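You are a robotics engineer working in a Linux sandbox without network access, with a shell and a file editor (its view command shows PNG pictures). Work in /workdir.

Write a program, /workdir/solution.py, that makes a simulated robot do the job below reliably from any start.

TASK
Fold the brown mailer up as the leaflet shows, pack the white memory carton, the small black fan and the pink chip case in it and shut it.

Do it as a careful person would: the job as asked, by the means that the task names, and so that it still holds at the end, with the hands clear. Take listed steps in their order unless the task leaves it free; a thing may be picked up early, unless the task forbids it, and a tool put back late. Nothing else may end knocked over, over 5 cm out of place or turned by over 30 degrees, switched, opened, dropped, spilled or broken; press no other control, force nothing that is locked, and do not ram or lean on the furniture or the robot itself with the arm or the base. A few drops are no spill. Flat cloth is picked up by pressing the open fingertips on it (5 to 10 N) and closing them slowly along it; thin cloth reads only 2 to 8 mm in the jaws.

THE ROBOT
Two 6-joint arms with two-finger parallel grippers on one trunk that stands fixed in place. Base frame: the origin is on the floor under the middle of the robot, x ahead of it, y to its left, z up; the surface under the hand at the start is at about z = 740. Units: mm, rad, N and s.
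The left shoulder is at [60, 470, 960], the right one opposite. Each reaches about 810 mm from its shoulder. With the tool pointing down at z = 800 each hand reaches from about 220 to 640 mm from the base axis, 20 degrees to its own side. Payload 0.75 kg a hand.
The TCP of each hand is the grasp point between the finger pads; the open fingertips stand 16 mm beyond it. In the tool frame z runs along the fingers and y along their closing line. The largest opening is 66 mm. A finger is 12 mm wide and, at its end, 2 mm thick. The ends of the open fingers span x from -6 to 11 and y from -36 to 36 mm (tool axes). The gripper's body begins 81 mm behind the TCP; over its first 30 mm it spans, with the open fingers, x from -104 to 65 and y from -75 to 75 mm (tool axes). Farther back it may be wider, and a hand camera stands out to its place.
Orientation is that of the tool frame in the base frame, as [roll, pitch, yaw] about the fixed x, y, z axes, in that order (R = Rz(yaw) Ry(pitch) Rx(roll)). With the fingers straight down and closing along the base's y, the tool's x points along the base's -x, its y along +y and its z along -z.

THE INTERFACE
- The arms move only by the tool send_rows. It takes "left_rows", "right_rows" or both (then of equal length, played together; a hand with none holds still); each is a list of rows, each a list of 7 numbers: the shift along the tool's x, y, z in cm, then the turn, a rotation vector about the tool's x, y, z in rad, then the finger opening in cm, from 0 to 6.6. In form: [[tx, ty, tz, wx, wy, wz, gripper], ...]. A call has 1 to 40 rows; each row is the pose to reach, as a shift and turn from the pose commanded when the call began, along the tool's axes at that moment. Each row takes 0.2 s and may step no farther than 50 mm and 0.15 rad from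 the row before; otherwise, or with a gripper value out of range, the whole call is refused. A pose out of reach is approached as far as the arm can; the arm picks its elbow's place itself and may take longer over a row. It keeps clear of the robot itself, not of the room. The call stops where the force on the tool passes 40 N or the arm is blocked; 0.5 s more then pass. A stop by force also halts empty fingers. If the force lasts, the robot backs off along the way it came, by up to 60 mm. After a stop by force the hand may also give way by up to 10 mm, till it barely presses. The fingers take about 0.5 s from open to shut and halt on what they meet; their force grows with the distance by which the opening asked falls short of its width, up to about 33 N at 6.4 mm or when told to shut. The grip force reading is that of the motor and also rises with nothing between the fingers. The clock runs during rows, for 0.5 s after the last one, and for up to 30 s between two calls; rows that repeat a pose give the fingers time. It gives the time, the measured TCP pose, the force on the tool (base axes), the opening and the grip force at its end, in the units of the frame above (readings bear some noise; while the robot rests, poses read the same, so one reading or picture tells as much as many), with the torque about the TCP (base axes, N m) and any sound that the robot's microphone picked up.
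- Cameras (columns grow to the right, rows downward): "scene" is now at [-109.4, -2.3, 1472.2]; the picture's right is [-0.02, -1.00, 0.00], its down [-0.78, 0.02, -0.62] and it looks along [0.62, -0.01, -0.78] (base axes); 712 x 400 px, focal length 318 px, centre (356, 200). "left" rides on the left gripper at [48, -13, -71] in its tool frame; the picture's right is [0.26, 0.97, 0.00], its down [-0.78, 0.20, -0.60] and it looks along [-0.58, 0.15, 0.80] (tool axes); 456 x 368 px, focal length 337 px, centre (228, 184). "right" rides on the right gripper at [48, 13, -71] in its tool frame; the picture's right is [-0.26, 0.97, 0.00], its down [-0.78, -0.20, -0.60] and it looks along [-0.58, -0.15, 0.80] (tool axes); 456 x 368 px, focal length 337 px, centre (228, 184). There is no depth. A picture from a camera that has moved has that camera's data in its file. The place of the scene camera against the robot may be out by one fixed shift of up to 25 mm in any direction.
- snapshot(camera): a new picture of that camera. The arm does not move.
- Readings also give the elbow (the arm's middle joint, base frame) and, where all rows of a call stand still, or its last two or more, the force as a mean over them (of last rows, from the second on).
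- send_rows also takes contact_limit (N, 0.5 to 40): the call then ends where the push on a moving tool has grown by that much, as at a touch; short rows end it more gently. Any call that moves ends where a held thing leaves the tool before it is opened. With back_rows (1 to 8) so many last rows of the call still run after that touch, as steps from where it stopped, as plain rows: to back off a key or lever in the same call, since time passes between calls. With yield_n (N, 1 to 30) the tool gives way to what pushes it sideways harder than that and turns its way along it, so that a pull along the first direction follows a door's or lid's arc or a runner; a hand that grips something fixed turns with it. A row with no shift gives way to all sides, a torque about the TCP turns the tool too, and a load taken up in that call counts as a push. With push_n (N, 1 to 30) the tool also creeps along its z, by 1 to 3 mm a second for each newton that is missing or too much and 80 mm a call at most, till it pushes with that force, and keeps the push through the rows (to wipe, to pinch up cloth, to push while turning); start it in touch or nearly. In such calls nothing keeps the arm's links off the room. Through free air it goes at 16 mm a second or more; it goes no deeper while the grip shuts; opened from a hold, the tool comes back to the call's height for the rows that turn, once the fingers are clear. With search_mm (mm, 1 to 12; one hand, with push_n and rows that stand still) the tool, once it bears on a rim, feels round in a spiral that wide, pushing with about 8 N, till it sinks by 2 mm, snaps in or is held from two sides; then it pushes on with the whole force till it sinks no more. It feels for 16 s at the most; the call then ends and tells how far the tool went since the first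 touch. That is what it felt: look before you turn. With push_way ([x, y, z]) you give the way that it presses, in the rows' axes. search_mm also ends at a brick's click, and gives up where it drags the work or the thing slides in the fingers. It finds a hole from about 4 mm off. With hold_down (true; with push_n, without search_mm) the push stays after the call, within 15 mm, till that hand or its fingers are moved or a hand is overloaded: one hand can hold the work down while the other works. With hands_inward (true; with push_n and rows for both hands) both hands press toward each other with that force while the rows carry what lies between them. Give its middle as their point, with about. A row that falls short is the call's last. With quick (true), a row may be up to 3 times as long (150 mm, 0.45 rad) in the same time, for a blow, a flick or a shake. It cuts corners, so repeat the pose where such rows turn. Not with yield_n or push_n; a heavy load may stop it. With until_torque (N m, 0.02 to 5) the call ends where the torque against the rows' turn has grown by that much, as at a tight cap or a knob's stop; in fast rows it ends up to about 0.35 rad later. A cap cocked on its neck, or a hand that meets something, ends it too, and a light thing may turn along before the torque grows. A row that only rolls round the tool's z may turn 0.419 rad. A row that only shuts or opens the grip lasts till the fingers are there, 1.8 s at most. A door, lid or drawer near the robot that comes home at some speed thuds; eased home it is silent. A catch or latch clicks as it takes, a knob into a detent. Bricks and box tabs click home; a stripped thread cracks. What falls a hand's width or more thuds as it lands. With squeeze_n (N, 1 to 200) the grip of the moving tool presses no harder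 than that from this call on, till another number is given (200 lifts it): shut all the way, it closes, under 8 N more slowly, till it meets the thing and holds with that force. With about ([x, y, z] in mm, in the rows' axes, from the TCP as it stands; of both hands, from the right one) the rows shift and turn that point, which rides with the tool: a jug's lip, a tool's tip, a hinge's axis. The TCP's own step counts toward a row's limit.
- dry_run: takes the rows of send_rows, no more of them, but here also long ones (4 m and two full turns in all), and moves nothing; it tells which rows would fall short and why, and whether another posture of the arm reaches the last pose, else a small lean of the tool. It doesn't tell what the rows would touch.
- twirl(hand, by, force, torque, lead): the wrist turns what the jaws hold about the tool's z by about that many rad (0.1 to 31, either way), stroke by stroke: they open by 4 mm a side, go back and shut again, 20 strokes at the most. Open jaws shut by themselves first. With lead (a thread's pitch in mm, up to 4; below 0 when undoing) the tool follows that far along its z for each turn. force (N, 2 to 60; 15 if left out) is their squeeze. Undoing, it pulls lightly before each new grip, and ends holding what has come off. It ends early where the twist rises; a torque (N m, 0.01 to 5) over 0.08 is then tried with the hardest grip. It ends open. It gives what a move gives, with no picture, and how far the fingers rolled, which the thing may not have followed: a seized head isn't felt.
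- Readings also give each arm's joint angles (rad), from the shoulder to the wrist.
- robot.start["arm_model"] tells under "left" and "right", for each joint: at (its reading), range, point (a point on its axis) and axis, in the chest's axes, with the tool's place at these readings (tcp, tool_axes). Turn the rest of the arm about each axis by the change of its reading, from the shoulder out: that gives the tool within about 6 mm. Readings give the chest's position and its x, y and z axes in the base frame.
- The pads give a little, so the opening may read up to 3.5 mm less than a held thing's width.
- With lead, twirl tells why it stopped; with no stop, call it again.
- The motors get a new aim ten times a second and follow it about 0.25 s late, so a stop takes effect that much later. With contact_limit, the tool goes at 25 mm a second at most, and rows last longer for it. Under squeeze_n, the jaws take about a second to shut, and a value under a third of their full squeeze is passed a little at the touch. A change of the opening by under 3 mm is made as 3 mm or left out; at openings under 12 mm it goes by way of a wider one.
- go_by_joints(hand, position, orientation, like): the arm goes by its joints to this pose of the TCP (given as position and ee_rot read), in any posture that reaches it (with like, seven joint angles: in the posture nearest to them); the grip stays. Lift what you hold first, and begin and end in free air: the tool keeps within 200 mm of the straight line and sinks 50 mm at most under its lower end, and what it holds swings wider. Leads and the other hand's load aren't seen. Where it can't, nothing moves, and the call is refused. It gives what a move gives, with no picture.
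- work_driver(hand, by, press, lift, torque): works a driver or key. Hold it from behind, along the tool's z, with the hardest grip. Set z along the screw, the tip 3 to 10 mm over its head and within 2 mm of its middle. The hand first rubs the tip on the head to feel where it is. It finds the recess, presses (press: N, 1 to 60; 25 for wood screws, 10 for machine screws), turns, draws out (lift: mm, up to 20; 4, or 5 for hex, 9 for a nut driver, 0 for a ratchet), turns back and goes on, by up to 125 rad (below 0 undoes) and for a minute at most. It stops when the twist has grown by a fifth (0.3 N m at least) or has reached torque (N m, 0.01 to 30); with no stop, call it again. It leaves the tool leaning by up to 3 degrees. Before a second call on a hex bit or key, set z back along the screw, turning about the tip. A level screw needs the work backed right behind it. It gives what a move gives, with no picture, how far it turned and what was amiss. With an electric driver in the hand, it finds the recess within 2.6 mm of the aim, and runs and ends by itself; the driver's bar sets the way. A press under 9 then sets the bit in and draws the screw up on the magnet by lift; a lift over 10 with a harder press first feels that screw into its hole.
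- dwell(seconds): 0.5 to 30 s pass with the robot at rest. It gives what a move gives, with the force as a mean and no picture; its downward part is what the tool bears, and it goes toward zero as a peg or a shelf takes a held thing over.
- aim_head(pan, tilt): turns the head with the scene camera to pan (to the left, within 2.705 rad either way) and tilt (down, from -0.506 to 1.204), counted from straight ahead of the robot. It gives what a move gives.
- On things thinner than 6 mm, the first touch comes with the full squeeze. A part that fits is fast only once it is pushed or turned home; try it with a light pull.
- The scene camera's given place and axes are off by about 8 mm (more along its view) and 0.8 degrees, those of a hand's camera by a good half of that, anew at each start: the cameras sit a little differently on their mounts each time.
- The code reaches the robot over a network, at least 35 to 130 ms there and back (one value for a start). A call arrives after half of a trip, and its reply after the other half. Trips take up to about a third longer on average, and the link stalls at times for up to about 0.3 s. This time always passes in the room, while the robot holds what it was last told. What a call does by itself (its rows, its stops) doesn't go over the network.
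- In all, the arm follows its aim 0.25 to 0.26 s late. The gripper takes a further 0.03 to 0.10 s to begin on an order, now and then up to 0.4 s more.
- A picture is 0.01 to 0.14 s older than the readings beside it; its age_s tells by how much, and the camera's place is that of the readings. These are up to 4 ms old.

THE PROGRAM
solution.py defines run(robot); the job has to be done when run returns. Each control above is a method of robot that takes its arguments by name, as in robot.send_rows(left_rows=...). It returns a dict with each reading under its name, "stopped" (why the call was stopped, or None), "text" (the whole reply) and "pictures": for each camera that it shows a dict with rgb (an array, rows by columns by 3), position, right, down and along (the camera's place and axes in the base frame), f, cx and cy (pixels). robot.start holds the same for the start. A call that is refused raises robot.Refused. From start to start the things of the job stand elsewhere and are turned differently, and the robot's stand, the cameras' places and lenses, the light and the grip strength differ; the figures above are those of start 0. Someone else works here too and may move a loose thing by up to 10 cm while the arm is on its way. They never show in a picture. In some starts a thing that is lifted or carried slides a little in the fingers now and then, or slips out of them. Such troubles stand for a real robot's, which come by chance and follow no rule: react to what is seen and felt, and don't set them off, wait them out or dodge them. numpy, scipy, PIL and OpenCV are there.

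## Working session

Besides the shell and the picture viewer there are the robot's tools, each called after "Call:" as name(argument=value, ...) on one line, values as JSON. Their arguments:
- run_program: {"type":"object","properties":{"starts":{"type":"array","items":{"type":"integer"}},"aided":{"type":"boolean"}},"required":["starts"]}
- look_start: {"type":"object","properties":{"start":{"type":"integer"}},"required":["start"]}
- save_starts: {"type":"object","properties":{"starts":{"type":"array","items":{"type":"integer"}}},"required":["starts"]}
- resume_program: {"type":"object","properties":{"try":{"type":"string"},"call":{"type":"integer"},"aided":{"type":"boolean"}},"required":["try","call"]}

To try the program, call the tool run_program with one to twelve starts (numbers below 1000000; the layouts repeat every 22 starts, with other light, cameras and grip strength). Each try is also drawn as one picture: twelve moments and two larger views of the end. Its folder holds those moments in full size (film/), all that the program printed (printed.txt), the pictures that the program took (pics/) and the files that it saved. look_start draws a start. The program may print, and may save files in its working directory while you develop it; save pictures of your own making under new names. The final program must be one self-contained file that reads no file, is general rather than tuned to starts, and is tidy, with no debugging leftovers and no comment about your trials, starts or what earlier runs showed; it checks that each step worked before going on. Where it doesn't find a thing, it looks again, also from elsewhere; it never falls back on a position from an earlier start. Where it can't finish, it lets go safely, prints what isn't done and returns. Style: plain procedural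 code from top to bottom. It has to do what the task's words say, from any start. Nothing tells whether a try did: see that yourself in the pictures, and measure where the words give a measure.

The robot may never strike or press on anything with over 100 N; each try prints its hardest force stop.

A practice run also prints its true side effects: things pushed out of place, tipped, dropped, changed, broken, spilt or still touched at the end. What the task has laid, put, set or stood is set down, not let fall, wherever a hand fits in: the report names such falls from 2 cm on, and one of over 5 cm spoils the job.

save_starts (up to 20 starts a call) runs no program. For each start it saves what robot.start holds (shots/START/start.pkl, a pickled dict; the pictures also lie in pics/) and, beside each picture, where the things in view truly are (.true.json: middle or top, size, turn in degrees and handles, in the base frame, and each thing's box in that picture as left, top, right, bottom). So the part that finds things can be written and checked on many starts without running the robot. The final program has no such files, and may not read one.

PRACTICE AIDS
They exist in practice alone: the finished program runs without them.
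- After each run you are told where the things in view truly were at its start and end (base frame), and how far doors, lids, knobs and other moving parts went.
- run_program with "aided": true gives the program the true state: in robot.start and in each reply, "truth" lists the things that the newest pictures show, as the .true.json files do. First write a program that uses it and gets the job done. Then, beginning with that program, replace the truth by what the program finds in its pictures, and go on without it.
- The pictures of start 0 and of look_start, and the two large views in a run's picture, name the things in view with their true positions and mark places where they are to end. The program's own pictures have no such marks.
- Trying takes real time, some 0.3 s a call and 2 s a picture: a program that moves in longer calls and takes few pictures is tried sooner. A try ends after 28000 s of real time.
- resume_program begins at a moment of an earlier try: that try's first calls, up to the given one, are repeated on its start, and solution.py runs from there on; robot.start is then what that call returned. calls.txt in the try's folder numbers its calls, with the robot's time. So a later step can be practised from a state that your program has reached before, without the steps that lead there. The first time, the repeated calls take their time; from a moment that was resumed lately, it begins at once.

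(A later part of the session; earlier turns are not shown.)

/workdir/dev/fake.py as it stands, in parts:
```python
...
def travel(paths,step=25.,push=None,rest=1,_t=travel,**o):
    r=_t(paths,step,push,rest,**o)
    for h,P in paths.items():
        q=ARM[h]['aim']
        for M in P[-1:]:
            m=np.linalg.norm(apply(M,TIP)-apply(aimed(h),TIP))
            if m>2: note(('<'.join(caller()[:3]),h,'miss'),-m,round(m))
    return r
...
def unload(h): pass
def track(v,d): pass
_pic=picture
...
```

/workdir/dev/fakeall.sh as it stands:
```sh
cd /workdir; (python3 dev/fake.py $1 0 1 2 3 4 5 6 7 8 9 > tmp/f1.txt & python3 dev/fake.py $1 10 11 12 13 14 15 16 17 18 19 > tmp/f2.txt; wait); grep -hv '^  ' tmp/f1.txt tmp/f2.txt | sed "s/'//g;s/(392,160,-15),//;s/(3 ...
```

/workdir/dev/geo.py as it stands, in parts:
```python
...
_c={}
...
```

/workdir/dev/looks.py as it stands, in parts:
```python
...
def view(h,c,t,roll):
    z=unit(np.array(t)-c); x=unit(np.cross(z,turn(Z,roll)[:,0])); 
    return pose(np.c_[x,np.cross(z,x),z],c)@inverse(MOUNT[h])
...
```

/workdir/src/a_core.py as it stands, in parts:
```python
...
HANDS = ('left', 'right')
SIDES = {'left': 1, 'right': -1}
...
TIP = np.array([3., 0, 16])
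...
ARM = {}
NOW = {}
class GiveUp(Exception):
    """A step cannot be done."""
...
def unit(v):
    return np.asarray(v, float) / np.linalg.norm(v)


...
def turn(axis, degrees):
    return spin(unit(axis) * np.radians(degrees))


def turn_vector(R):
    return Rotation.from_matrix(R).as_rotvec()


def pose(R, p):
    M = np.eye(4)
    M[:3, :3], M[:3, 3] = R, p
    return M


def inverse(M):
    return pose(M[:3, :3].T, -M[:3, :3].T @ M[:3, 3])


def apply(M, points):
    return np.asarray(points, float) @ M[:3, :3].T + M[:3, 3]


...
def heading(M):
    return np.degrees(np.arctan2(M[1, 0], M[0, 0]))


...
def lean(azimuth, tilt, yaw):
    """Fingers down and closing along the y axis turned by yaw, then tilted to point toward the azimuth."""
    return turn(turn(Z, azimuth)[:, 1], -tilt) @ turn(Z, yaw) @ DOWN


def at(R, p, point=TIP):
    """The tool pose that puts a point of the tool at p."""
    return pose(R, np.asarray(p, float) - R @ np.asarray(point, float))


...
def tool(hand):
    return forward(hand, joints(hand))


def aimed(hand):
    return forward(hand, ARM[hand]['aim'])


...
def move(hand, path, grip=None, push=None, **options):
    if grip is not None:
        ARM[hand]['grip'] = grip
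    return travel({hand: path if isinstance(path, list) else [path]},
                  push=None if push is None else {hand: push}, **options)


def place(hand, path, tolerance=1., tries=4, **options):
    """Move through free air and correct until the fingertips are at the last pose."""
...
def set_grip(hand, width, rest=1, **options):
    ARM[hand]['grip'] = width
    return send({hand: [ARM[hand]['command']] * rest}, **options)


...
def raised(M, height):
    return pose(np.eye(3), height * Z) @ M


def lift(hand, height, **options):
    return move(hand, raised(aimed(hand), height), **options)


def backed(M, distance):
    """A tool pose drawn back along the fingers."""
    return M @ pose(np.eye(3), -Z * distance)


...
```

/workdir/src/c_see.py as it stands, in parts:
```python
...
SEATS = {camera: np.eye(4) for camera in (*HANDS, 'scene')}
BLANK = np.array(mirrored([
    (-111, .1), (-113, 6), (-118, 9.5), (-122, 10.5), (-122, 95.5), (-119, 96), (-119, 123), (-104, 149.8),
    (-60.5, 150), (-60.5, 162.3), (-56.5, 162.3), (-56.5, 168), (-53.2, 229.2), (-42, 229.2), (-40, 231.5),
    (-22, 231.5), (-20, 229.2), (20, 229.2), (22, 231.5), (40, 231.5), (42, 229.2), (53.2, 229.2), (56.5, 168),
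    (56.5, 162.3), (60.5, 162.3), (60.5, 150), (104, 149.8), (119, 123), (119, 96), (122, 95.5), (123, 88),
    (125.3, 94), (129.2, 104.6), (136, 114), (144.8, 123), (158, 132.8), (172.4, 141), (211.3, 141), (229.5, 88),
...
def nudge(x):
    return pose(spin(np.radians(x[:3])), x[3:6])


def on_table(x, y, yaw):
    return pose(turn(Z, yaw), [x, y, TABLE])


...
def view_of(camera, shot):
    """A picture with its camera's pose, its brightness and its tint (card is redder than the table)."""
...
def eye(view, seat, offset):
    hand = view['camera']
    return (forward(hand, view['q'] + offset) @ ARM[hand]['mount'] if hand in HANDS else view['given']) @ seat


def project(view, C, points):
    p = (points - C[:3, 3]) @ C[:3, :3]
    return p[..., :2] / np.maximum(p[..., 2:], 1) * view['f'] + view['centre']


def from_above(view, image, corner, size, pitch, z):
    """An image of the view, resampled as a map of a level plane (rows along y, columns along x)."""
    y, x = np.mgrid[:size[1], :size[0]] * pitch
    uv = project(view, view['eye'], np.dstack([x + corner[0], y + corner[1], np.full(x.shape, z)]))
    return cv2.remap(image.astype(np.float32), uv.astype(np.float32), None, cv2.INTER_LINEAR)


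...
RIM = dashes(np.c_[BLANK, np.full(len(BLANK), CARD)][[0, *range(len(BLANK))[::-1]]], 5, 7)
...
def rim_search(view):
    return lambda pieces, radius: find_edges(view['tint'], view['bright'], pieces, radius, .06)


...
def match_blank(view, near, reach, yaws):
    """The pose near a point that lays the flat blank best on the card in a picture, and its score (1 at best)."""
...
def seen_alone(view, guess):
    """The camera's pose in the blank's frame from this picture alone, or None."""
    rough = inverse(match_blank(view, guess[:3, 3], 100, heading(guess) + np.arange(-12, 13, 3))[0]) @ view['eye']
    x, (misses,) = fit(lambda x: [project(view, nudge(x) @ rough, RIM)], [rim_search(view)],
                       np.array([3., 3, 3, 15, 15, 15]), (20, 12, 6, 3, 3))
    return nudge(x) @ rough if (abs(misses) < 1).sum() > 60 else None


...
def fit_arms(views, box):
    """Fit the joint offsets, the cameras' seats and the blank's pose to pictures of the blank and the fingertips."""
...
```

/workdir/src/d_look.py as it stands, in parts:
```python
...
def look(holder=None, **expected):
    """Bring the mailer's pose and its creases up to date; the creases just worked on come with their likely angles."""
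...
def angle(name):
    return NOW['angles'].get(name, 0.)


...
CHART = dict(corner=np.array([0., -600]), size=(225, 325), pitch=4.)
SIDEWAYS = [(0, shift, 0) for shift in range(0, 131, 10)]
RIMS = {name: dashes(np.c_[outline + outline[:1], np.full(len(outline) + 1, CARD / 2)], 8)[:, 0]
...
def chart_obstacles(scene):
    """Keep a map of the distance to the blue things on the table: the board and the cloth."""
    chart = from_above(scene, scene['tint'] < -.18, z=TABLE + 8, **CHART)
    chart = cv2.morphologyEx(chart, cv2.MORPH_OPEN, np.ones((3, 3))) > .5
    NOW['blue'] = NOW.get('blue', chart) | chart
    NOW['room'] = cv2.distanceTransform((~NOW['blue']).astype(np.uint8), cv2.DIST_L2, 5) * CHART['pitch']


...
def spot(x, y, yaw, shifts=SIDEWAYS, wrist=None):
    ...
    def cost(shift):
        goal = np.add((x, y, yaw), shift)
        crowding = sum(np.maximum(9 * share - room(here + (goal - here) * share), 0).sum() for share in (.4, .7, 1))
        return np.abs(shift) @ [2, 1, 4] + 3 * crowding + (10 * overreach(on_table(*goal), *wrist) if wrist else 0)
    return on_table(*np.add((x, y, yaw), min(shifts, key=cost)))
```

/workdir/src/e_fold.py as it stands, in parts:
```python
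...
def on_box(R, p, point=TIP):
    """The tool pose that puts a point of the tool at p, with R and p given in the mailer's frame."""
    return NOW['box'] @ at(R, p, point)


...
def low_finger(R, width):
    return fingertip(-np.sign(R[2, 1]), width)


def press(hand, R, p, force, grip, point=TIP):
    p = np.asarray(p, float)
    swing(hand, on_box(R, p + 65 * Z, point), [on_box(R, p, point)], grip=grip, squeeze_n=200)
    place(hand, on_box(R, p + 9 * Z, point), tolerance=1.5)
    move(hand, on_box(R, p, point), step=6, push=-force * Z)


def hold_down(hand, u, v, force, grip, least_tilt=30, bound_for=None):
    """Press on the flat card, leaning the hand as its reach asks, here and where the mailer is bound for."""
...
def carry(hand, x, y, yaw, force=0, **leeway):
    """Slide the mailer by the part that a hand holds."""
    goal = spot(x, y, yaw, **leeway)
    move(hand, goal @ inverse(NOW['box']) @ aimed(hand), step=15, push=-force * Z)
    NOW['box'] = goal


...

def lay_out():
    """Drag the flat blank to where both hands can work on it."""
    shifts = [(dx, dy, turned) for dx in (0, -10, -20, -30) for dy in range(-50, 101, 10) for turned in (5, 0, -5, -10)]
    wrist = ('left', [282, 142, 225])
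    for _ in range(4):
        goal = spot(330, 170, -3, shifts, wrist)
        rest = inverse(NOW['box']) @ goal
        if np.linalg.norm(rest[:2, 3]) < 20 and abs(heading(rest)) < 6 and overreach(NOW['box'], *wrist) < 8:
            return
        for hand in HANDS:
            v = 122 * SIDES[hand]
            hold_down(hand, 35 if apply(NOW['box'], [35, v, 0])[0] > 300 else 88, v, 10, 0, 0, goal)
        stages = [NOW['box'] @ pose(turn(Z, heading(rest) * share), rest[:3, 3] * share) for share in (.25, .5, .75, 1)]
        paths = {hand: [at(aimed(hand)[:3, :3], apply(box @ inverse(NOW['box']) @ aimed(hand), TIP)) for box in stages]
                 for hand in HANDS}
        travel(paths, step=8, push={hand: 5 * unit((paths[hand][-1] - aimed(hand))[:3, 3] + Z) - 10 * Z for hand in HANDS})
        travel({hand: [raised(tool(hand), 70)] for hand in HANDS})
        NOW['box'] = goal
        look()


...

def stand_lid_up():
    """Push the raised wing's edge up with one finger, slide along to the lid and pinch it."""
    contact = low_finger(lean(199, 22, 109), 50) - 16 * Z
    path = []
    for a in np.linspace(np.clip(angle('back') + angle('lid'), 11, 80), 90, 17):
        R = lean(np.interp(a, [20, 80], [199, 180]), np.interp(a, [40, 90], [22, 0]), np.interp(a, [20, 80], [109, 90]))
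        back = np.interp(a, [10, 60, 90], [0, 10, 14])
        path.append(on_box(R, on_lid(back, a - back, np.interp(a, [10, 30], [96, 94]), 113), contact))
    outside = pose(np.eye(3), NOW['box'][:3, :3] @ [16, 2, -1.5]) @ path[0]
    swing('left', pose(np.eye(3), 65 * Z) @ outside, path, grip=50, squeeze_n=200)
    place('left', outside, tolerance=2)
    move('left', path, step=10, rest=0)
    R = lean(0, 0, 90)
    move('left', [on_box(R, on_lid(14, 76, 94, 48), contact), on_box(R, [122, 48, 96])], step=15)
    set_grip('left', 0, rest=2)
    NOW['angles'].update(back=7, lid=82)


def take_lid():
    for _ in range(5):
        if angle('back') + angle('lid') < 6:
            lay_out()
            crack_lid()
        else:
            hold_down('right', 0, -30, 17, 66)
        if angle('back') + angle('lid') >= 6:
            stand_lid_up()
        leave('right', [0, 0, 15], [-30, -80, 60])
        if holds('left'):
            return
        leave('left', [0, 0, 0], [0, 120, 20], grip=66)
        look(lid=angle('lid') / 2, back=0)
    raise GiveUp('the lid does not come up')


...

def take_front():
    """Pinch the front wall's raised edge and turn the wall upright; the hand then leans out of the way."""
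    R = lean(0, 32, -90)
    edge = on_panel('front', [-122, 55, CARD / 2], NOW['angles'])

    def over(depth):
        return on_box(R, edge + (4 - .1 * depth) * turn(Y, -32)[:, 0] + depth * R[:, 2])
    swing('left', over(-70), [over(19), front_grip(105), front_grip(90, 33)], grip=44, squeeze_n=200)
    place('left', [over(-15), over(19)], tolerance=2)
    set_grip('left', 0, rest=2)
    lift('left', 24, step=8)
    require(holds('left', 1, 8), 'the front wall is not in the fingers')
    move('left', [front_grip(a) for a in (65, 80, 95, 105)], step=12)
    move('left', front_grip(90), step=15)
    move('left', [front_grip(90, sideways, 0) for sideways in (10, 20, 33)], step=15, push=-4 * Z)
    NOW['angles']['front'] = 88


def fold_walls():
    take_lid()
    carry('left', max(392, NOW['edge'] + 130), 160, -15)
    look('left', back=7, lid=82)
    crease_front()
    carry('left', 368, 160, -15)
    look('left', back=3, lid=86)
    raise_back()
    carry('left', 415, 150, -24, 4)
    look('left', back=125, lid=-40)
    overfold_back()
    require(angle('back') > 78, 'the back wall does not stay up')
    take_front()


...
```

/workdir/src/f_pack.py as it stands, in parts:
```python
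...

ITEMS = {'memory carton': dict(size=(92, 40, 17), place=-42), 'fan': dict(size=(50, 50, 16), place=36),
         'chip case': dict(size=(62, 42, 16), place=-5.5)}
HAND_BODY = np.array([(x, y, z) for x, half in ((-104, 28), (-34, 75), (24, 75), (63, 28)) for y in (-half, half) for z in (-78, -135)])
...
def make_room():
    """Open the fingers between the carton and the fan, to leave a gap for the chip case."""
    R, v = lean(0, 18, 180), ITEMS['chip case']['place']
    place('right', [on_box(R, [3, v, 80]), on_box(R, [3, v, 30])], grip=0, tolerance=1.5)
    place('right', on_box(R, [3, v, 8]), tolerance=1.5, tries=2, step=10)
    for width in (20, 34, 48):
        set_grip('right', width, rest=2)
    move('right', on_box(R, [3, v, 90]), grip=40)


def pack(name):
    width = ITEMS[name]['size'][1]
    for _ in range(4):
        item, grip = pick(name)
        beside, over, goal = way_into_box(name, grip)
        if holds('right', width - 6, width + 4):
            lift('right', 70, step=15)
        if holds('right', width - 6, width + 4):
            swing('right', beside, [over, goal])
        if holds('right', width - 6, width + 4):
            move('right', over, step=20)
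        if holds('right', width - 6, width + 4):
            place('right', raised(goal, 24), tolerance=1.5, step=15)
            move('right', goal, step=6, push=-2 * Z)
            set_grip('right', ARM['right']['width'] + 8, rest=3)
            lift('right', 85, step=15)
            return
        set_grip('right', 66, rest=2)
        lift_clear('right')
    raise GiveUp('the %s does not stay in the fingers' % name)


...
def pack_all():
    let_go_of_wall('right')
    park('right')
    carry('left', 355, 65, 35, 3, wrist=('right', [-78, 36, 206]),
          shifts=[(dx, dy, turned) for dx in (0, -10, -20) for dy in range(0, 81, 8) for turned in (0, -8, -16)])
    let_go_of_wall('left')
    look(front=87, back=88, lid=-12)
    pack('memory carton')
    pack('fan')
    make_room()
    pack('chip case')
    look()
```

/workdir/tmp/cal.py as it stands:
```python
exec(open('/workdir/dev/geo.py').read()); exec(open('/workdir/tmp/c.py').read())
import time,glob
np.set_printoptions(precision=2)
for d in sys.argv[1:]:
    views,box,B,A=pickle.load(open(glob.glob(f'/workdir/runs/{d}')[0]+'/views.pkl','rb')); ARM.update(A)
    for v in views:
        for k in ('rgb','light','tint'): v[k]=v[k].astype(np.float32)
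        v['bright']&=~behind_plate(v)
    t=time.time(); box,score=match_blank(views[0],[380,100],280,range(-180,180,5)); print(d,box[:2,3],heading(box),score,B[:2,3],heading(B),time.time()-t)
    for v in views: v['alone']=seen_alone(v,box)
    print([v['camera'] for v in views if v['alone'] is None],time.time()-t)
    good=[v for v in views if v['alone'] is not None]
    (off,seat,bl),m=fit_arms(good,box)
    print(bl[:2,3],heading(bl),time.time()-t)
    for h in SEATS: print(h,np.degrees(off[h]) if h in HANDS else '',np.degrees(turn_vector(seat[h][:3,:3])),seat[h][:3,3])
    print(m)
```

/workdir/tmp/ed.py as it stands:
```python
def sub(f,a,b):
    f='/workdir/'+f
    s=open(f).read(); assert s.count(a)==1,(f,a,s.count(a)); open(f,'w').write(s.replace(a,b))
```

View /workdir/runs/067_start12/film.png

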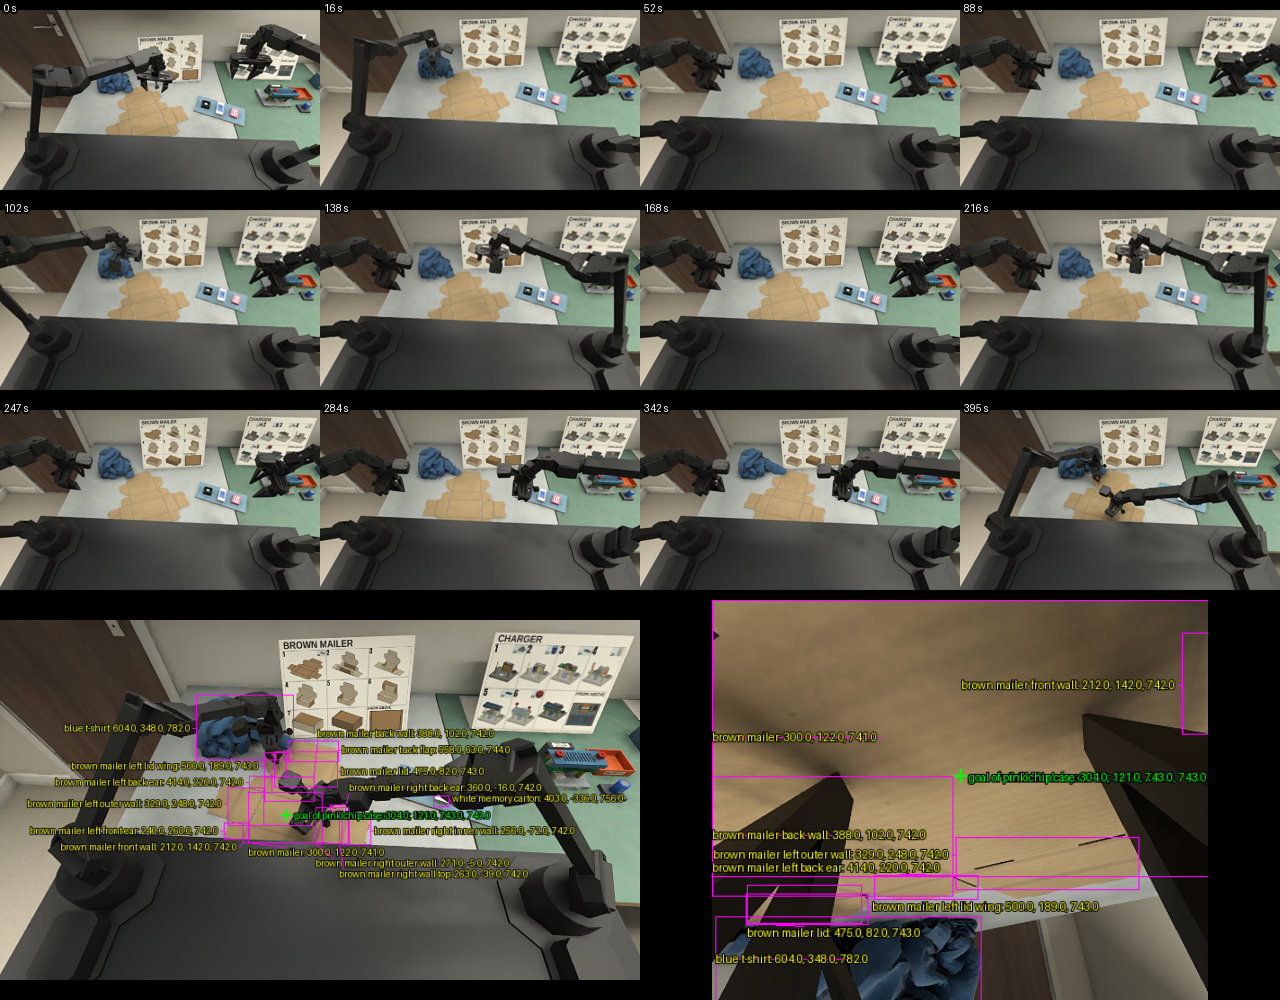

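```bash
cd /workdir && cat > dev/env.py <<'E'
# offline env on look*.pkl datasets
import glob,pickle,sys,time
for f in sorted(glob.glob('/workdir/src/*.py')): exec(open(f).read())
np.set_printoptions(precision=1,suppress=True,linewidth=200)
def load(p):
    d=pickle.load(open(p if p[0]=='/' else '/workdir/runs/'+p,'rb')); ARM.update(d['ARM']); SEATS.update(d['SEATS']); NOW.update(box=d['box'],angles=dict(d['angles']))
    d['views']=[view_of(c,dict(s,rgb=cv2.imdecode(s['rgb'],1))) for c,s in d['shots']]; return d
def looks(run): return sorted(glob.glob('/workdir/runs/%s/look*.pkl'%run))
E
cat > tmp/t2.py <<'E'
exec(open('/workdir/dev/env.py').read())
for run,n in (('067_start12',192),('066_start19',103),('066_start0',104),('066_start9',86),('067_start14',75),('067_start3',102),('067_start9',72)):
    S=pickle.load(open(f'runs/{run}/states.pkl','rb')); a=pickle.loads(S[n])[0]['right']; print(run,a['q'].round(2).tolist())
T=[]
for run,idx in (('067_start12',[0]),('067_start19',[0]),('067_start14',range(30))):
    NOW.pop('blue',None)
    for i,p in enumerate(looks(run)):
        if i in idx:
            d=load(p)
            if d['kind']=='look': chart_obstacles(d['views'][-1]); last=d
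    v=last['views'][-1]; im=np.dstack([from_above(v,v['rgb'][...,k],z=748,**CHART) for k in (2,1,0)]).astype(np.uint8).copy()
    im[NOW['blue']]=im[NOW['blue']]//2+np.uint8([0,0,120])
    cv2.polylines(im,[((apply(on_table(300,130,-3),np.c_[BLANK,BLANK[:,0]*0])[:,:2]-CHART['corner'])/4).astype(np.int32)],1,(0,255,0))
    T.append(cv2.resize(im.transpose(1,0,2)[::-1,::-1],None,fx=1.4,fy=1.4))
cv2.imwrite('tmp/a.png',np.hstack(T))
E
python3 tmp/t2.py; grep -B3 -A1 "hold_down" runs/067_start12/out.txt | tail -8 | cut -c1-120
```

```text
067_start12 [1.19, 0.83, 1.38, -0.01, 0.41, -0.06]
066_start19 [1.21, 0.89, 1.28, -0.03, 0.44, 0.02]
066_start0 [1.21, 1.06, 0.94, -0.02, 0.52, 0.03]
066_start9 [1.21, 1.11, 0.92, -0.03, 0.37, 0.05]
067_start14 [1.17, 1.02, 1.04, -0.02, 0.5, -0.01]
067_start3 [1.14, 1.03, 1.03, 0.06, 0.44, 0.0]
067_start9 [1.19, 1.08, 0.99, -0.02, 0.31, 0.03]
171 hold_down:6 r 36,-122,6 g0.0/22 F-2,-11,20  
172 lay_out:15 l 36,122,3 g0.0/22 F-11,6,15  
173 lay_out:16 l 35,123,70 g0.0/22 F-0,1,-6  box-2,0,-1,t0
178 LOOK 5 lay_out:18 t370 (299,120,-13) was   | err   True 0s
179 hold_down:6 r -0,-36,57 g66.0/0 F-1,-11,2  
184 hold_down:6e3.0 r 0,-31,12 g66.0/0 F2,12,-4  
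185 hold_down:6 r -0,-34,9 g66.0/0 F-1,-6,25  
186 crack_lid:4 l 188,106,55 g65.7/0 F-13,4,1  
```

View /workdir/tmp/a.png

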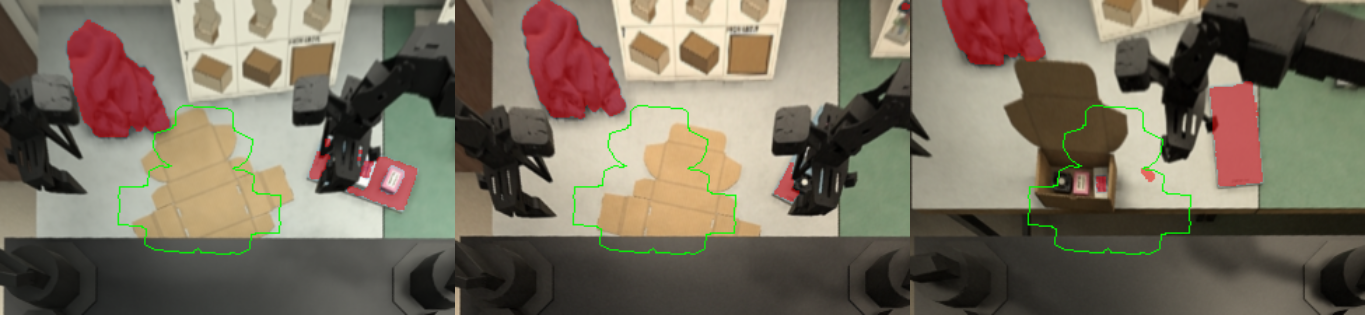

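```bash
cd /workdir && cat dev/cal.py | head -40; ls runs/067_start12/pics | grep -c png; head -45 runs/067_start12/calls.txt | cut -c1-60 | paste - - - | column -t | cut -c1-200 | head -20
```

```text
exec(open('/workdir/dev/geo.py').read()); exec(open('/workdir/src/c_see.py').read())
import time,glob
np.set_printoptions(precision=2)
for d in sys.argv[1:]:
    views,box,B,A=pickle.load(open(glob.glob(f'/workdir/runs/{d}')[0]+'/views.pkl','rb')); ARM.update(A)
    for v in views:
        for k in ('rgb','light','tint'): v[k]=v[k].astype(np.float32)
        v['bright']&=~behind_plate(v)
    t=time.time(); box,score=match_blank(views[0],[380,100],280,range(-180,180,5)); print(d,box[:2,3],heading(box),score,B[:2,3],heading(B),time.time()-t)
    for v in views: v['alone']=seen_alone(v,box)
    print([v['camera'] for v in views if v['alone'] is None],time.time()-t)
    good=[v for v in views if v['alone'] is not None]
    (off,seat,bl),m=fit_arms(good,box)
    print(bl[:2,3],heading(bl),time.time()-t)
    for h in SEATS: print(h,np.degrees(off[h]) if h in HANDS else '',np.degrees(turn_vector(seat[h][:3,:3])),seat[h][:3,3])
    print(m)
61bash: column: command not found
```

```bash
cd /workdir && ls runs/067_start12/pics | head -8; head -4 runs/067_start12/calls.txt | cut -c1-120; cat runs/067_start12/pics/$(ls runs/067_start12/pics | grep json | sed -n 9p) | cut -c1-400
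cat > dev/cal2.py <<'E'
# replay calibration from a run's pictures
exec(open('/workdir/dev/env.py').read())
import json
def views_of(run,first=0,last=34):
    n=int(run.split('start')[1])%22
    S=pickle.load(open(f'/workdir/runs/{run}/states.pkl','rb')); out=[]
    calls=[int(l.split()[0]) for l in open(f'/workdir/runs/{run}/calls.txt') if 'snapshot' in l]
    ARM.update(pickle.loads(S[1])[0]); return S,calls
E
```

```text
000_left.json
000_left.png
000_right.json
000_right.png
000_scene.json
000_scene.png
008_scene.json
008_scene.png
1 1.1 s aim_head
2 5.7 s send_rows
3 6.5 s go_by_joints
4 10.6 s send_rows
{"position": [460.2, 200.9, 1060.8], "right": [-0.7043, 0.709, 0.0371], "down": [0.6424, 0.6586, -0.3919], "along": [-0.3022, -0.2521, -0.9192], "f": 336.7, "cx": 228.0, "cy": 184.0, "age_s": 0.072}
```

```bash
cd /workdir && cat > dev/cal2.py <<'E'
# replay calibration from a run's pictures: cal2.py RUN first last
exec(open('/workdir/dev/env.py').read())
import json
from PIL import Image
run=sys.argv[1]; S=pickle.load(open(f'/workdir/runs/{run}/states.pkl','rb'))
for lo,hi in zip(sys.argv[2::2],sys.argv[3::2]):
    views=[]
    for p in sorted(glob.glob(f'/workdir/runs/{run}/pics/*.png')):
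        n,c=p.split('/')[-1][:-4].split('_'); n=int(n)
        if not int(lo)<=n<=int(hi): continue
        ARM.update(pickle.loads(S[n-1])[0]); s=json.load(open(p[:-3]+'json')); s['rgb']=np.array(Image.open(p).convert('RGB')); views.append(view_of(c,s))
    box,score=match_blank(views[0],[380,100],280,range(-180,180,5)); print(len(views),box[:2,3],heading(box),score)
    for v in views: v['alone']=seen_alone(v,box)
    print('none',[v['camera'] for v in views if v['alone'] is None])
    good=[v for v in views if v['alone'] is not None]
    _fit=fit
    def fit(*a):
        x,m=_fit(*a)
        if len(m)>3: print([(int((abs(k)<2).sum()),len(k)) for k in m])
        return x,m
    (off,seat,bl),m=fit_arms(good,box); fit=_fit
    print(m,bl[:2,3],round(heading(bl),1))
    for h in SEATS: print(h,np.degrees(off[h]) if h in HANDS else '',np.degrees(turn_vector(seat[h][:3,:3])),seat[h][:3,3])
E
grep -n "aim_head" runs/067_start12/calls.txt | head; python3 dev/cal2.py 067_start12 5 35 36 65 66 94
```

```text
1:1 1.1 s aim_head
35:35 89.7 s aim_head
65:65 168.0 s aim_head
10 [320.  92.] 20.0 0.82687885
none ['left', 'left', 'left', 'left', 'right']
[(222, 224), (137, 138), (161, 161), (198, 199), (122, 122), (36, 36), (36, 36)]
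True [299.  90.] 20.9
left [ 2.4  0.5 -0.2 -5.9 -1.4 -1.1] [-0.1 -0.1  0.7] [ 2.  -1.6  4.4]
right [-0.5  0.3 -0.   0.7  0.6  4. ] [0.1 0.  0. ] [-0.5 -3.  -1.2]
scene  [-0.7  0.3  0.3] [ -7.    4.2 -10.2]
11 [316.  96.] 25.000000000000004 0.69157594
none ['left', 'left']
[(136, 139), (165, 166), (245, 245), (222, 223), (223, 224), (145, 145), (156, 156), (160, 160), (198, 198), (36, 36), (23, 23)]
True [299.2  91.4] 20.9
left [ 2.4  0.4 -0.1 -5.9 -1.3 -1.2] [-0.1 -0.2  0.6] [ 2.  -1.7  4.7]
right [-0.7 -0.5  0.7  1.   0.1  3.4] [ 0.  -0.5  0.4] [ 1.5 -4.5  2.9]
scene  [-0.7  0.5  0.4] [-10.4   3.3 -10.5]
11 [288. 100.] 25.000000000000004 0.76716053
none ['left']
[(195, 198), (125, 127), (138, 139), (141, 142), (163, 163), (240, 241), (222, 223), (222, 223), (145, 146), (160, 160), (36, 36), (23, 24)]
True [298.1  89.2] 21.3
left [ 2.5  0.5 -0.2 -5.7 -1.1 -0.7] [ 0.2 -0.5  0.6] [ 2.6 -1.2  4.4]
right [-0.6 -0.2  0.6  0.9  0.3  3.4] [-0.1 -0.2  0.1] [ 0.5 -3.9  0.8]
scene  [-0.8  0.3  0. ] [ -6.    3.9 -11.1]
```

```bash
cd /workdir && cat > tmp/t3.py <<'E'
exec(open('/workdir/dev/env.py').read())
import json
from PIL import Image
def variant(view,guess,yaws,radii,spread,twice):
    C=view['eye']; ok=False
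    rough = inverse(match_blank(view, guess[:3, 3], 100, heading(guess) + yaws)[0]) @ C
    for k in range(twice):
        x, (misses,) = fit(lambda x: [project(view, nudge(x) @ rough, RIM)], [rim_search(view)], spread, radii)
        rough=nudge(x)@rough
    return int((abs(misses)<1).sum())
V=[]
for run,hi in (('067_start12',94),('067_start19',34),('067_start3',34)):
    S=pickle.load(open(f'/workdir/runs/{run}/states.pkl','rb'))
    for p in sorted(glob.glob(f'/workdir/runs/{run}/pics/*.png')):
        n,c=p.split('/')[-1][:-4].split('_'); n=int(n)
        if not 5<=n<=hi: continue
        ARM.update(pickle.loads(S[n-1])[0]); s=json.load(open(p[:-3]+'json')); s['rgb']=np.array(Image.open(p).convert('RGB')); v=view_of(c,s)
        if c=='scene': box=match_blank(v,[380,100],280,range(-180,180,5))[0]
        if c=='left' or n<35: V.append((v,box))
sp=np.array([3.,3,3,15,15,15])
for a in ((np.arange(-12,13,3),(20,12,6,3,3),sp,1),(np.arange(-18,19,3),(20,12,6,3,3),sp,1),(np.arange(-18,19,3),(20,12,6,3,3),sp,2),(np.arange(-18,19,3),(36,24,16,10,6,3,3),2*sp,1)):
    t=time.time(); print([variant(v,b,*a) for v,b in V],round(time.time()-t))
E
python3 tmp/t3.py
```

```text
[219, 52, 135, 7, 153, 35, 55, 192, 119, 0, 52, 139, 152, 152, 38, 42, 49, 139, 154, 199, 117, 99, 4, 117, 126, 157, 122, 17, 96, 314, 30, 134, 199, 192, 136, 232, 301, 176, 0] 2
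[219, 52, 135, 19, 153, 35, 55, 192, 119, 0, 52, 139, 152, 152, 38, 42, 49, 139, 154, 199, 117, 99, 4, 117, 126, 157, 122, 17, 96, 314, 17, 134, 199, 192, 136, 232, 301, 176, 0] 2
[218, 50, 135, 20, 153, 30, 196, 192, 119, 0, 53, 138, 152, 152, 38, 196, 52, 139, 154, 199, 123, 101, 8, 117, 126, 157, 122, 16, 96, 314, 18, 134, 199, 192, 136, 232, 302, 176, 0] 3
[218, 38, 135, 22, 153, 118, 196, 192, 119, 0, 42, 139, 152, 152, 121, 196, 58, 139, 154, 199, 123, 100, 8, 117, 126, 157, 122, 15, 96, 314, 83, 134, 199, 192, 136, 232, 301, 176, 0] 2
```

```bash
cd /workdir && cat >> tmp/t3.py <<'E'
T=[]
for i in (1,3,9,16,22,27,30,38):
    v,b=V[i]; im=v['rgb'][...,::-1].astype(np.uint8).copy(); im[~v['bright']]=im[~v['bright']]//2+np.uint8([60,0,0])
    rough=inverse(match_blank(v,b[:3,3],100,heading(b)+np.arange(-18,19,3))[0])@v['eye']
    for C,col in ((inverse(b)@v['eye'],(0,0,255)),(rough,(0,255,0))):
        for p in project(v,C,RIM)[:,0]: cv2.circle(im,tuple(int(k) for k in p),1,col,-1)
    T.append(cv2.resize(im,(342,276)))
cv2.imwrite('tmp/a.png',np.vstack([np.hstack(T[:4]),np.hstack(T[4:])]))
E
python3 tmp/t3.py >/dev/null
```

```text
(no output)
```

View /workdir/tmp/a.png

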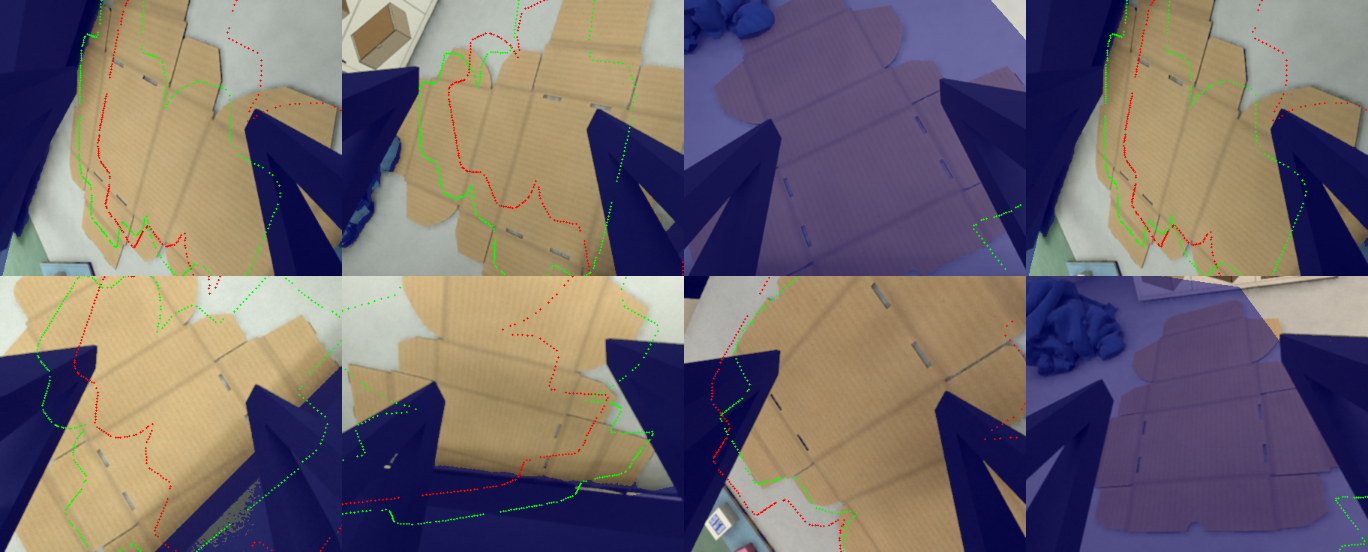

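```bash
cd /workdir && python3 - <<'E'
src=open('/workdir/tmp/t3.py').read().split("sp=np.array")[0]
exec(src)
for i,(v,b) in enumerate(V):
    E=inverse(v['given'])@v['eye']
    if np.linalg.norm(E[:3,3])>1 or i in (1,3,9,16,22,27,30,38): print(i,v['camera'],E[:3,3],np.degrees(turn_vector(E[:3,:3])),v.get('q',np.zeros(1)).round(2).tolist(),v['given'][:3,3])
E
sed -n 5,20p runs/067_start12/calls.txt | tr '\n' ';'; ls runs/067_start12/pics | grep png | head -14 | tr '\n' ' '
```

```text
1 left [-0. -0. -0.] [-0.  0.  0.] [0.27, 0.78, 1.14, 0.46, 1.98, -0.91] [457.5 339.8 962.4]
3 left [29.7  8.   5.9] [ -0.  -22.   29.8] [1.28, 0.09, 1.94, -0.86, 0.72, 3.15] [ 261.3   57.6 1059.7]
9 right [172.6 311.9 -64. ] [ 24.2 -58.5 -91. ] [1.87, 0.23, 2.42, 3.15, 1.08, -0.29] [ 258.7   80.3 1057. ]
16 left [-0. -0. -0.] [-0.  0.  0.] [0.27, 0.77, 1.14, 0.46, 1.98, -0.91] [457.1 340.8 963.4]
22 left [28.8  7.5  5.5] [  0.  -21.3  28.9] [1.23, 0.06, 1.97, -0.64, 0.53, 3.15] [ 261.2   58.6 1059.6]
27 right [ 28.3 -46.5 105.7] [-15.9  17.8  12.1] [0.92, 1.32, -0.07, -0.04, 2.14, -2.49] [ 460.   -19.6 1056.2]
28 right [  5.5 -11.4   5.2] [-2.3  1.1  0.4] [1.44, 0.87, 0.66, -0.74, 1.62, -2.06] [ 259.    82.6 1057.3]
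30 left [-0.  0. -0.] [ 0.  0. -0.] [0.31, 0.68, 1.23, 0.22, 1.72, -0.81] [458.6 341.7 961.3]
38 right [ 115.3  249.3 -137. ] [ 14.8 -56.3 -83.8] [1.75, 0.4, 2.19, 3.15, 1.18, -0.39] [ 259.    80.7 1058.2]
5 11.3 s go_by_joints;6 11.4 s snapshot;7 16.5 s send_rows;8 16.6 s snapshot;9 23.7 s send_rows;10 23.7 s snapshot;11 26.6 s send_rows;12 26.7 s snapshot;13 34.1 s send_rows;14 34.2 s snapshot;15 40.5 s send_rows;16 40.5 s snapshot;17 45.2 s send_rows;18 45.3 s snapshot;19 51.5 s send_rows;20 55.4 s send_rows;000_left.png 000_right.png 000_scene.png 008_scene.png 011_left.png 014_left.png 016_left.png 019_left.png 022_left.png 024_left.png 028_right.png 031_right.png 033_right.png 037_right.png 
```

```bash
cd /workdir && cat >> dev/env.py <<'E'
def run_views(run,lo,hi):
    import json; from PIL import Image
    S=pickle.load(open(f'/workdir/runs/{run}/states.pkl','rb')); calls=[int(l.split()[0]) for l in open(f'/workdir/runs/{run}/calls.txt') if 'snapshot' in l]; out=[]
    for n,p in zip(calls,sorted(glob.glob(f'/workdir/runs/{run}/pics/*.png'))[3:]):
        if lo<=n<=hi:
            a,_,s,_=pickle.loads(S[n-1]); ARM.update(a); SEATS.update(s); s=json.load(open(p[:-3]+'json')); s['rgb']=np.array(Image.open(p).convert('RGB')); out.append(view_of(p[:-4].split('_')[-1],s))
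    return out
E
cat > tmp/t3.py <<'E'
exec(open('/workdir/dev/env.py').read())
def variant(view,guess,yaws,radii,spread,twice):
    rough = inverse(match_blank(view, guess[:3, 3], 100, heading(guess) + yaws)[0]) @ view['eye']
    for k in range(twice):
        x, (misses,) = fit(lambda x: [project(view, nudge(x) @ rough, RIM)], [rim_search(view)], spread, radii)
        rough=nudge(x)@rough
    return int((abs(misses)<1).sum())
V=[]
for run,hi in (('067_start12',94),('067_start19',33),('067_start3',33)):
    for v in run_views(run,1,hi):
        if v['camera']=='scene': box=match_blank(v,[380,100],280,range(-180,180,5))[0]
        V.append((v,box))
sp=np.array([3.,3,3,15,15,15]); print(''.join(v['camera'][0] for v,b in V)); R=[]
for a in ((np.arange(-12,13,3),(20,12,6,3,3),sp,1),(np.arange(-18,19,3),(20,12,6,3,3),sp,2),(np.arange(-18,19,3),(36,24,16,10,6,3,3),2*sp,1),(np.arange(-18,19,3),(36,24,16,10,6,3),2*sp,2)):
    R.append([variant(v,b,*a) for v,b in V])
R=np.array(R); k=np.flatnonzero(R.min(0)<100); print(len(V),k); print(R[:,k])
E
python3 tmp/t3.py
```

```text
sllllllrrrrrrssllllllrrrrrrssllllllrrrrrrssllllllrrrrrsssllllllrrrrrr
69 [ 1  5  6 15 19 20 29 33 44 45 51 52 57]
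[[ 52  35  55  52  38  42  49  34  99  91  97  71  30]
 [ 50  35 196  53  38 196  51  33 101  91  96  70  18]
 [ 38 118 196  41 121 196  53 117 100  91  95  70  83]
 [ 44 116 196  43 121 196 160 117 101  91  97  69  87]]
```

```bash
cd /workdir && python3 - <<'E'
exec(open('/workdir/tmp/ed.py').read())
sub('src/c_see.py','''    rough = inverse(match_blank(view, guess[:3, 3], 100, heading(guess) + np.arange(-12, 13, 3))[0]) @ view['eye']
    x, (misses,) = fit(lambda x: [project(view, nudge(x) @ rough, RIM)], [rim_search(view)],
                       np.array([3., 3, 3, 15, 15, 15]), (20, 12, 6, 3, 3))
    return nudge(x) @ rough if (abs(misses) < 1).sum() > 60 else None
''','''    C = inverse(match_blank(view, guess[:3, 3], 100, heading(guess) + np.arange(-18, 19, 3))[0]) @ view['eye']
    for _ in range(2):
        x, (misses,) = fit(lambda x: [project(view, nudge(x) @ C, RIM)], [rim_search(view)],
                           np.array([6., 6, 6, 30, 30, 30]), (36, 24, 16, 10, 6, 3))
        C = nudge(x) @ C
    return C if (abs(misses) < 1).sum() > 60 else None
''')
f='src/d_look.py'
sub(f,'''    chart = cv2.morphologyEx(chart, cv2.MORPH_OPEN, np.ones((3, 3))) > .5
''','''    _, patches, sizes, _ = cv2.connectedComponentsWithStats((chart > .5).astype(np.uint8))
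    chart = (patches > 0) & (sizes[patches, cv2.CC_STAT_AREA] > 200)
''')
sub(f,"range(0, 131, 10)]","range(-40, 131, 10)]")
sub(f,"(10 * overreach","(100 * overreach")
f='src/e_fold.py'
s=open(f).read(); a=s.index('def lay_out():'); b=s.index('def stand_lid_up():')
s=s[:a]+'''def drag(goal, side, least_tilt):
    """Slide the mailer with a finger of each hand pressed on its flat side flaps."""
    for attempt in range(5):
        rest = inverse(NOW['box']) @ goal
        if np.linalg.norm(rest[:2, 3]) < 8 + 2 * attempt and abs(heading(rest)) < 3.5 + attempt:
            return
        for hand in HANDS:
            v = side * SIDES[hand]
            ahead = side < 150 and apply(NOW['box'], [35, v, 0])[0] < max(300, NOW['edge'] + 25)
            hold_down(hand, 88 if ahead else 35, v, 10, 0, least_tilt, goal)
        stages = [NOW['box'] @ pose(turn(Z, heading(rest) * share), rest[:3, 3] * share) for share in (.25, .5, .75, 1)]
        paths = {hand: [at(aimed(hand)[:3, :3], apply(box @ inverse(NOW['box']) @ aimed(hand), TIP)) for box in stages]
                 for hand in HANDS}
        travel(paths, step=8, push={hand: 5 * unit((paths[hand][-1] - aimed(hand))[:3, 3] + Z) - 10 * Z for hand in HANDS})
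        travel({hand: [raised(backed(tool(hand), 40), 30)] for hand in HANDS})
        NOW['box'] = goal
        look()
    raise GiveUp('the mailer does not slide into place')


def crack_lid():
    """Close a fingertip on the edge of the left wing and lift it until the lid's crease gives."""
    R, inward, edge = lean(199, 4, 109), turn(Z, 199)[:, 0], np.array([220.8, 113, 0])
    press('left', R, edge - 8 * inward - 1.5 * Z, 1, 66, low_finger(R, 66))
    unload('left')
    if set_grip('left', 13, rest=3, squeeze_n=10):
        u, v, _ = edge + 19 * inward
        move('left', [on_box(lean(199, min(25, 4 + 1.5 * a), 109),
                             [59, np.interp(a, [10, 35], [v, 110]), 0] + np.interp(a, [10, 35], [u - 59, 140]) * turn(Y, -a)[:, 0],
                             low_finger(R, 13)) for a in range(3, 46, 3)], step=4, rest=0)
    lift('left', 30)
    look('right', lid=13, back=0)


'''+s[b:]
open(f,'w').write(s)
sub(f,'''    for _ in range(5):
        if angle('back') + angle('lid') < 6:
            lay_out()
            crack_lid()
        else:
            hold_down('right', 0, -30, 17, 66)
        if angle('back') + angle('lid') >= 6:
''','''    shifts = [(dx, dy, turned) for dx in (0, -10) for dy in range(-50, 101, 10) for turned in (10, 5, 0, -5, -10)]
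    goal = spot(max(305, NOW['edge'] + 35), 160, -3, shifts, ('left', [285, 142, 225]))
    for _ in range(5):
        drag(goal, 122, 0)
        hold_down('right', 15, -30, 13, 66)
        if angle('back') + angle('lid') < 6:
            crack_lid()
        if angle('back') + angle('lid') >= 6:
''')
sub(f,'''    carry('left', 415, 150, -24, 4)
    look('left', back=125, lid=-40)
''','')
sub(f,'''    take_front()


''','''    drag(spot(412, 140, -23), 200, 25)
    take_front()


''')
f='src/f_pack.py'
sub(f,'''place=-42), 'fan': dict(size=(50, 50, 16), place=36)''','''place=-15), 'fan': dict(size=(50, 50, 16), place=38)''')
sub(f,"place=-5.5","place=-43")
sub(f,'''    """Open the fingers between the carton and the fan, to leave a gap for the chip case."""
    R, v = lean(0, 18, 180), ITEMS['chip case']['place']
    place('right', [on_box(R, [3, v, 80]), on_box(R, [3, v, 30])], grip=0, tolerance=1.5)
    place('right', on_box(R, [3, v, 8]), tolerance=1.5, tries=2, step=10)
    for width in (20, 34, 48):
        set_grip('right', width, rest=2)
    move('right', on_box(R, [3, v, 90]), grip=40)
''','''    """Open the fingers between the right wall and the carton, to leave a gap for the chip case."""
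    R = lean(0, 18, 180)
    place('right', [on_box(R, [6, -52, 80]), on_box(R, [6, -52, 30])], grip=0, tolerance=1.5)
    place('right', on_box(R, [6, -52, 8]), tolerance=1.5, tries=2, step=10)
    for v, width in ((-50, 20), (-47, 34), (-44, 46)):
        move('right', on_box(R, [6, v, 8]), grip=width, step=4, rest=2)
    move('right', on_box(R, [6, -44, 90]), grip=38)
''')
sub(f,"ARM['right']['width'] + 8","width + 5")
sub(f,"wrist=('right', [-78, 36, 206])","wrist=('right', [-78, 38, 206])")
sub('dev/fake.py',"def track(v,d): pass","""RND=np.random.default_rng(int(time.time()))
def track(v,d):
    if '-r' in sys.argv and NOW.pop('shifted',0): NOW['box']=NOW['box']@pose(turn(Z,RND.choice([-3,3])),[*RND.choice([-6,6],2),0])
def spot(*a,_s=spot,**k): NOW['shifted']=1; return _s(*a,**k)
def drag(goal,*a,_d=drag): POSES.append((*goal[:2,3].round().astype(int).tolist(),round(heading(goal)))); _d(goal,*a)
def raise_back(_r=raise_back): _r(); NOW['box']=NOW['box']@pose(np.eye(3),[-24,0,0])""")
s=open('dev/fake.py').read(); import re; s=re.sub(r"def crack_lid\(_c.*\n","",s); open('dev/fake.py','w').write(s)
E
sed -i 's/s\/(415,150,-24),\/\//s\/(412,140,-23),\/\//' dev/fakeall.sh;  bash dev/fakeall.sh -r | cut -c1-150
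```

```text
0 t 732 [240,(305,180,-3),(392,190,-15),(368,180,-15),(412,180,-23),(395,180,-22),(355,65,35),(m,8,9),(f,8,9),(c,8,9)]
1 t 681 [243,(305,160,-3),(355,65,35),(m,18,0),(f,18,0),(c,18,0)]
2 t 725 [276,(311,160,-3),(406,160,-15),(355,65,35),(m,23,6),(f,18,7),(c,18,7)]
3 t 709 [240,(305,160,-3),(355,65,35),(m,23,0),(f,18,1),(c,23,0)]
GIVEUP a place is out of reach of the left hand [fold_walls, raise_back, raise_back, move, travel, travel]
4 t 124 [246,(305,160,-3),(368,160,-15)]
5 t 694 [243,(305,160,-3),(355,65,35),(m,8,9),(f,8,9),(c,8,9)]
6 t 714 [246,(305,160,-3),(355,65,35),(m,8,9),(f,8,9),(c,23,8)]
7 t 683 [240,(305,160,-3),(355,65,35),(m,18,0),(f,18,0),(c,18,0)]
8 t 700 [240,(305,160,-3),(355,65,35),(m,23,0),(f,23,0),(c,23,0)]
GIVEUP a place is out of reach of the right hand [fold_walls, crease_front, hold_down, press, swing]
9 t 95 [243,(305,170,-3),(392,240,-15)]
10 t 717 [243,(305,160,-3),(355,65,35),(m,23,8),(f,8,9),(c,23,8)]
11 t 677 [240,(305,160,-3),(355,65,35),(m,18,0),(f,18,0),(c,18,0)]
12 t 712 [240,(295,110,-3),(392,140,-15),(412,120,-23),(355,65,35),(m,23,6),(f,18,7),(c,23,6)]
13 t 678 [243,(305,160,-3),(395,140,-22),(355,65,35),(m,18,1),(f,23,0),(c,18,1)]
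GIVEUP a place is out of reach of the left hand [fold_walls, raise_back, raise_back, move, travel, travel]
14 t 123 [285,(320,160,-3),(415,160,-15),(368,160,-15)]
15 t 712 [240,(305,160,-3),(355,65,35),(m,23,8),(f,8,9),(c,23,8)]
GIVEUP a place is out of reach of the right hand [fold_sides, fold_side, fold_front_ear, swing]
16 t 211 [243,(305,210,-3),(392,230,-15),(368,220,-15),(412,220,-23),(395,220,-22)]
17 t 702 [243,(305,160,-3),(355,65,35),(m,18,0),(f,18,0),(c,18,0)]
18 t 718 [246,(305,160,-3),(392,170,-15),(412,160,-23),(395,140,-22),(355,65,35),(m,18,0),(f,18,0),(c,18,0)]
19 t 727 [243,(305,120,-3),(355,65,35),(m,18,1),(f,23,0),(c,18,1)]
crease_front<fold_walls<do_job right plate 2:  12 5
crease_front<fold_walls<do_job right table 1:  29
drag<drag<take_lid right table 2:  28 19
fold_back_ear<fold_side<fold_sides left table 16:  29 29 29 29 29 29 29
fold_back_ear<fold_side<fold_sides right jump 1:  0.35
fold_back_ear<fold_side<fold_sides right table 16:  25 27 27 28 28 27 27
fold_front_ear<fold_side<fold_sides right plate 8:  14 10 10 13 14 10 10
fold_tuck<shut<do_job left plate 10:  14 12 14 14 14 14 12
pack<pack_all<do_job right plate 1:  12
pick<pack<pack_all right plate 1:  9
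press<hold_down<crease_front right table 2:  27 19
press<hold_down<drag right table 2:  28 19
press<hold_down<raise_back right table 1:  21
press<hold_down<take_lid right table 1:  25
set_grip<pick<pack right plate 1:  9
set_grip<take_front<fold_walls left plate 3:  12 12 12
swing<pack<pack_all right limit 7:  q6 q6 q6 q6 q6 q6 q6
take_front<fold_walls<do_job left jump 16:  0.53 0.57 0.50 0.48 0.58 0.58 0.48
take_front<fold_walls<do_job left plate 6:  10 10 10 13 14 13
```

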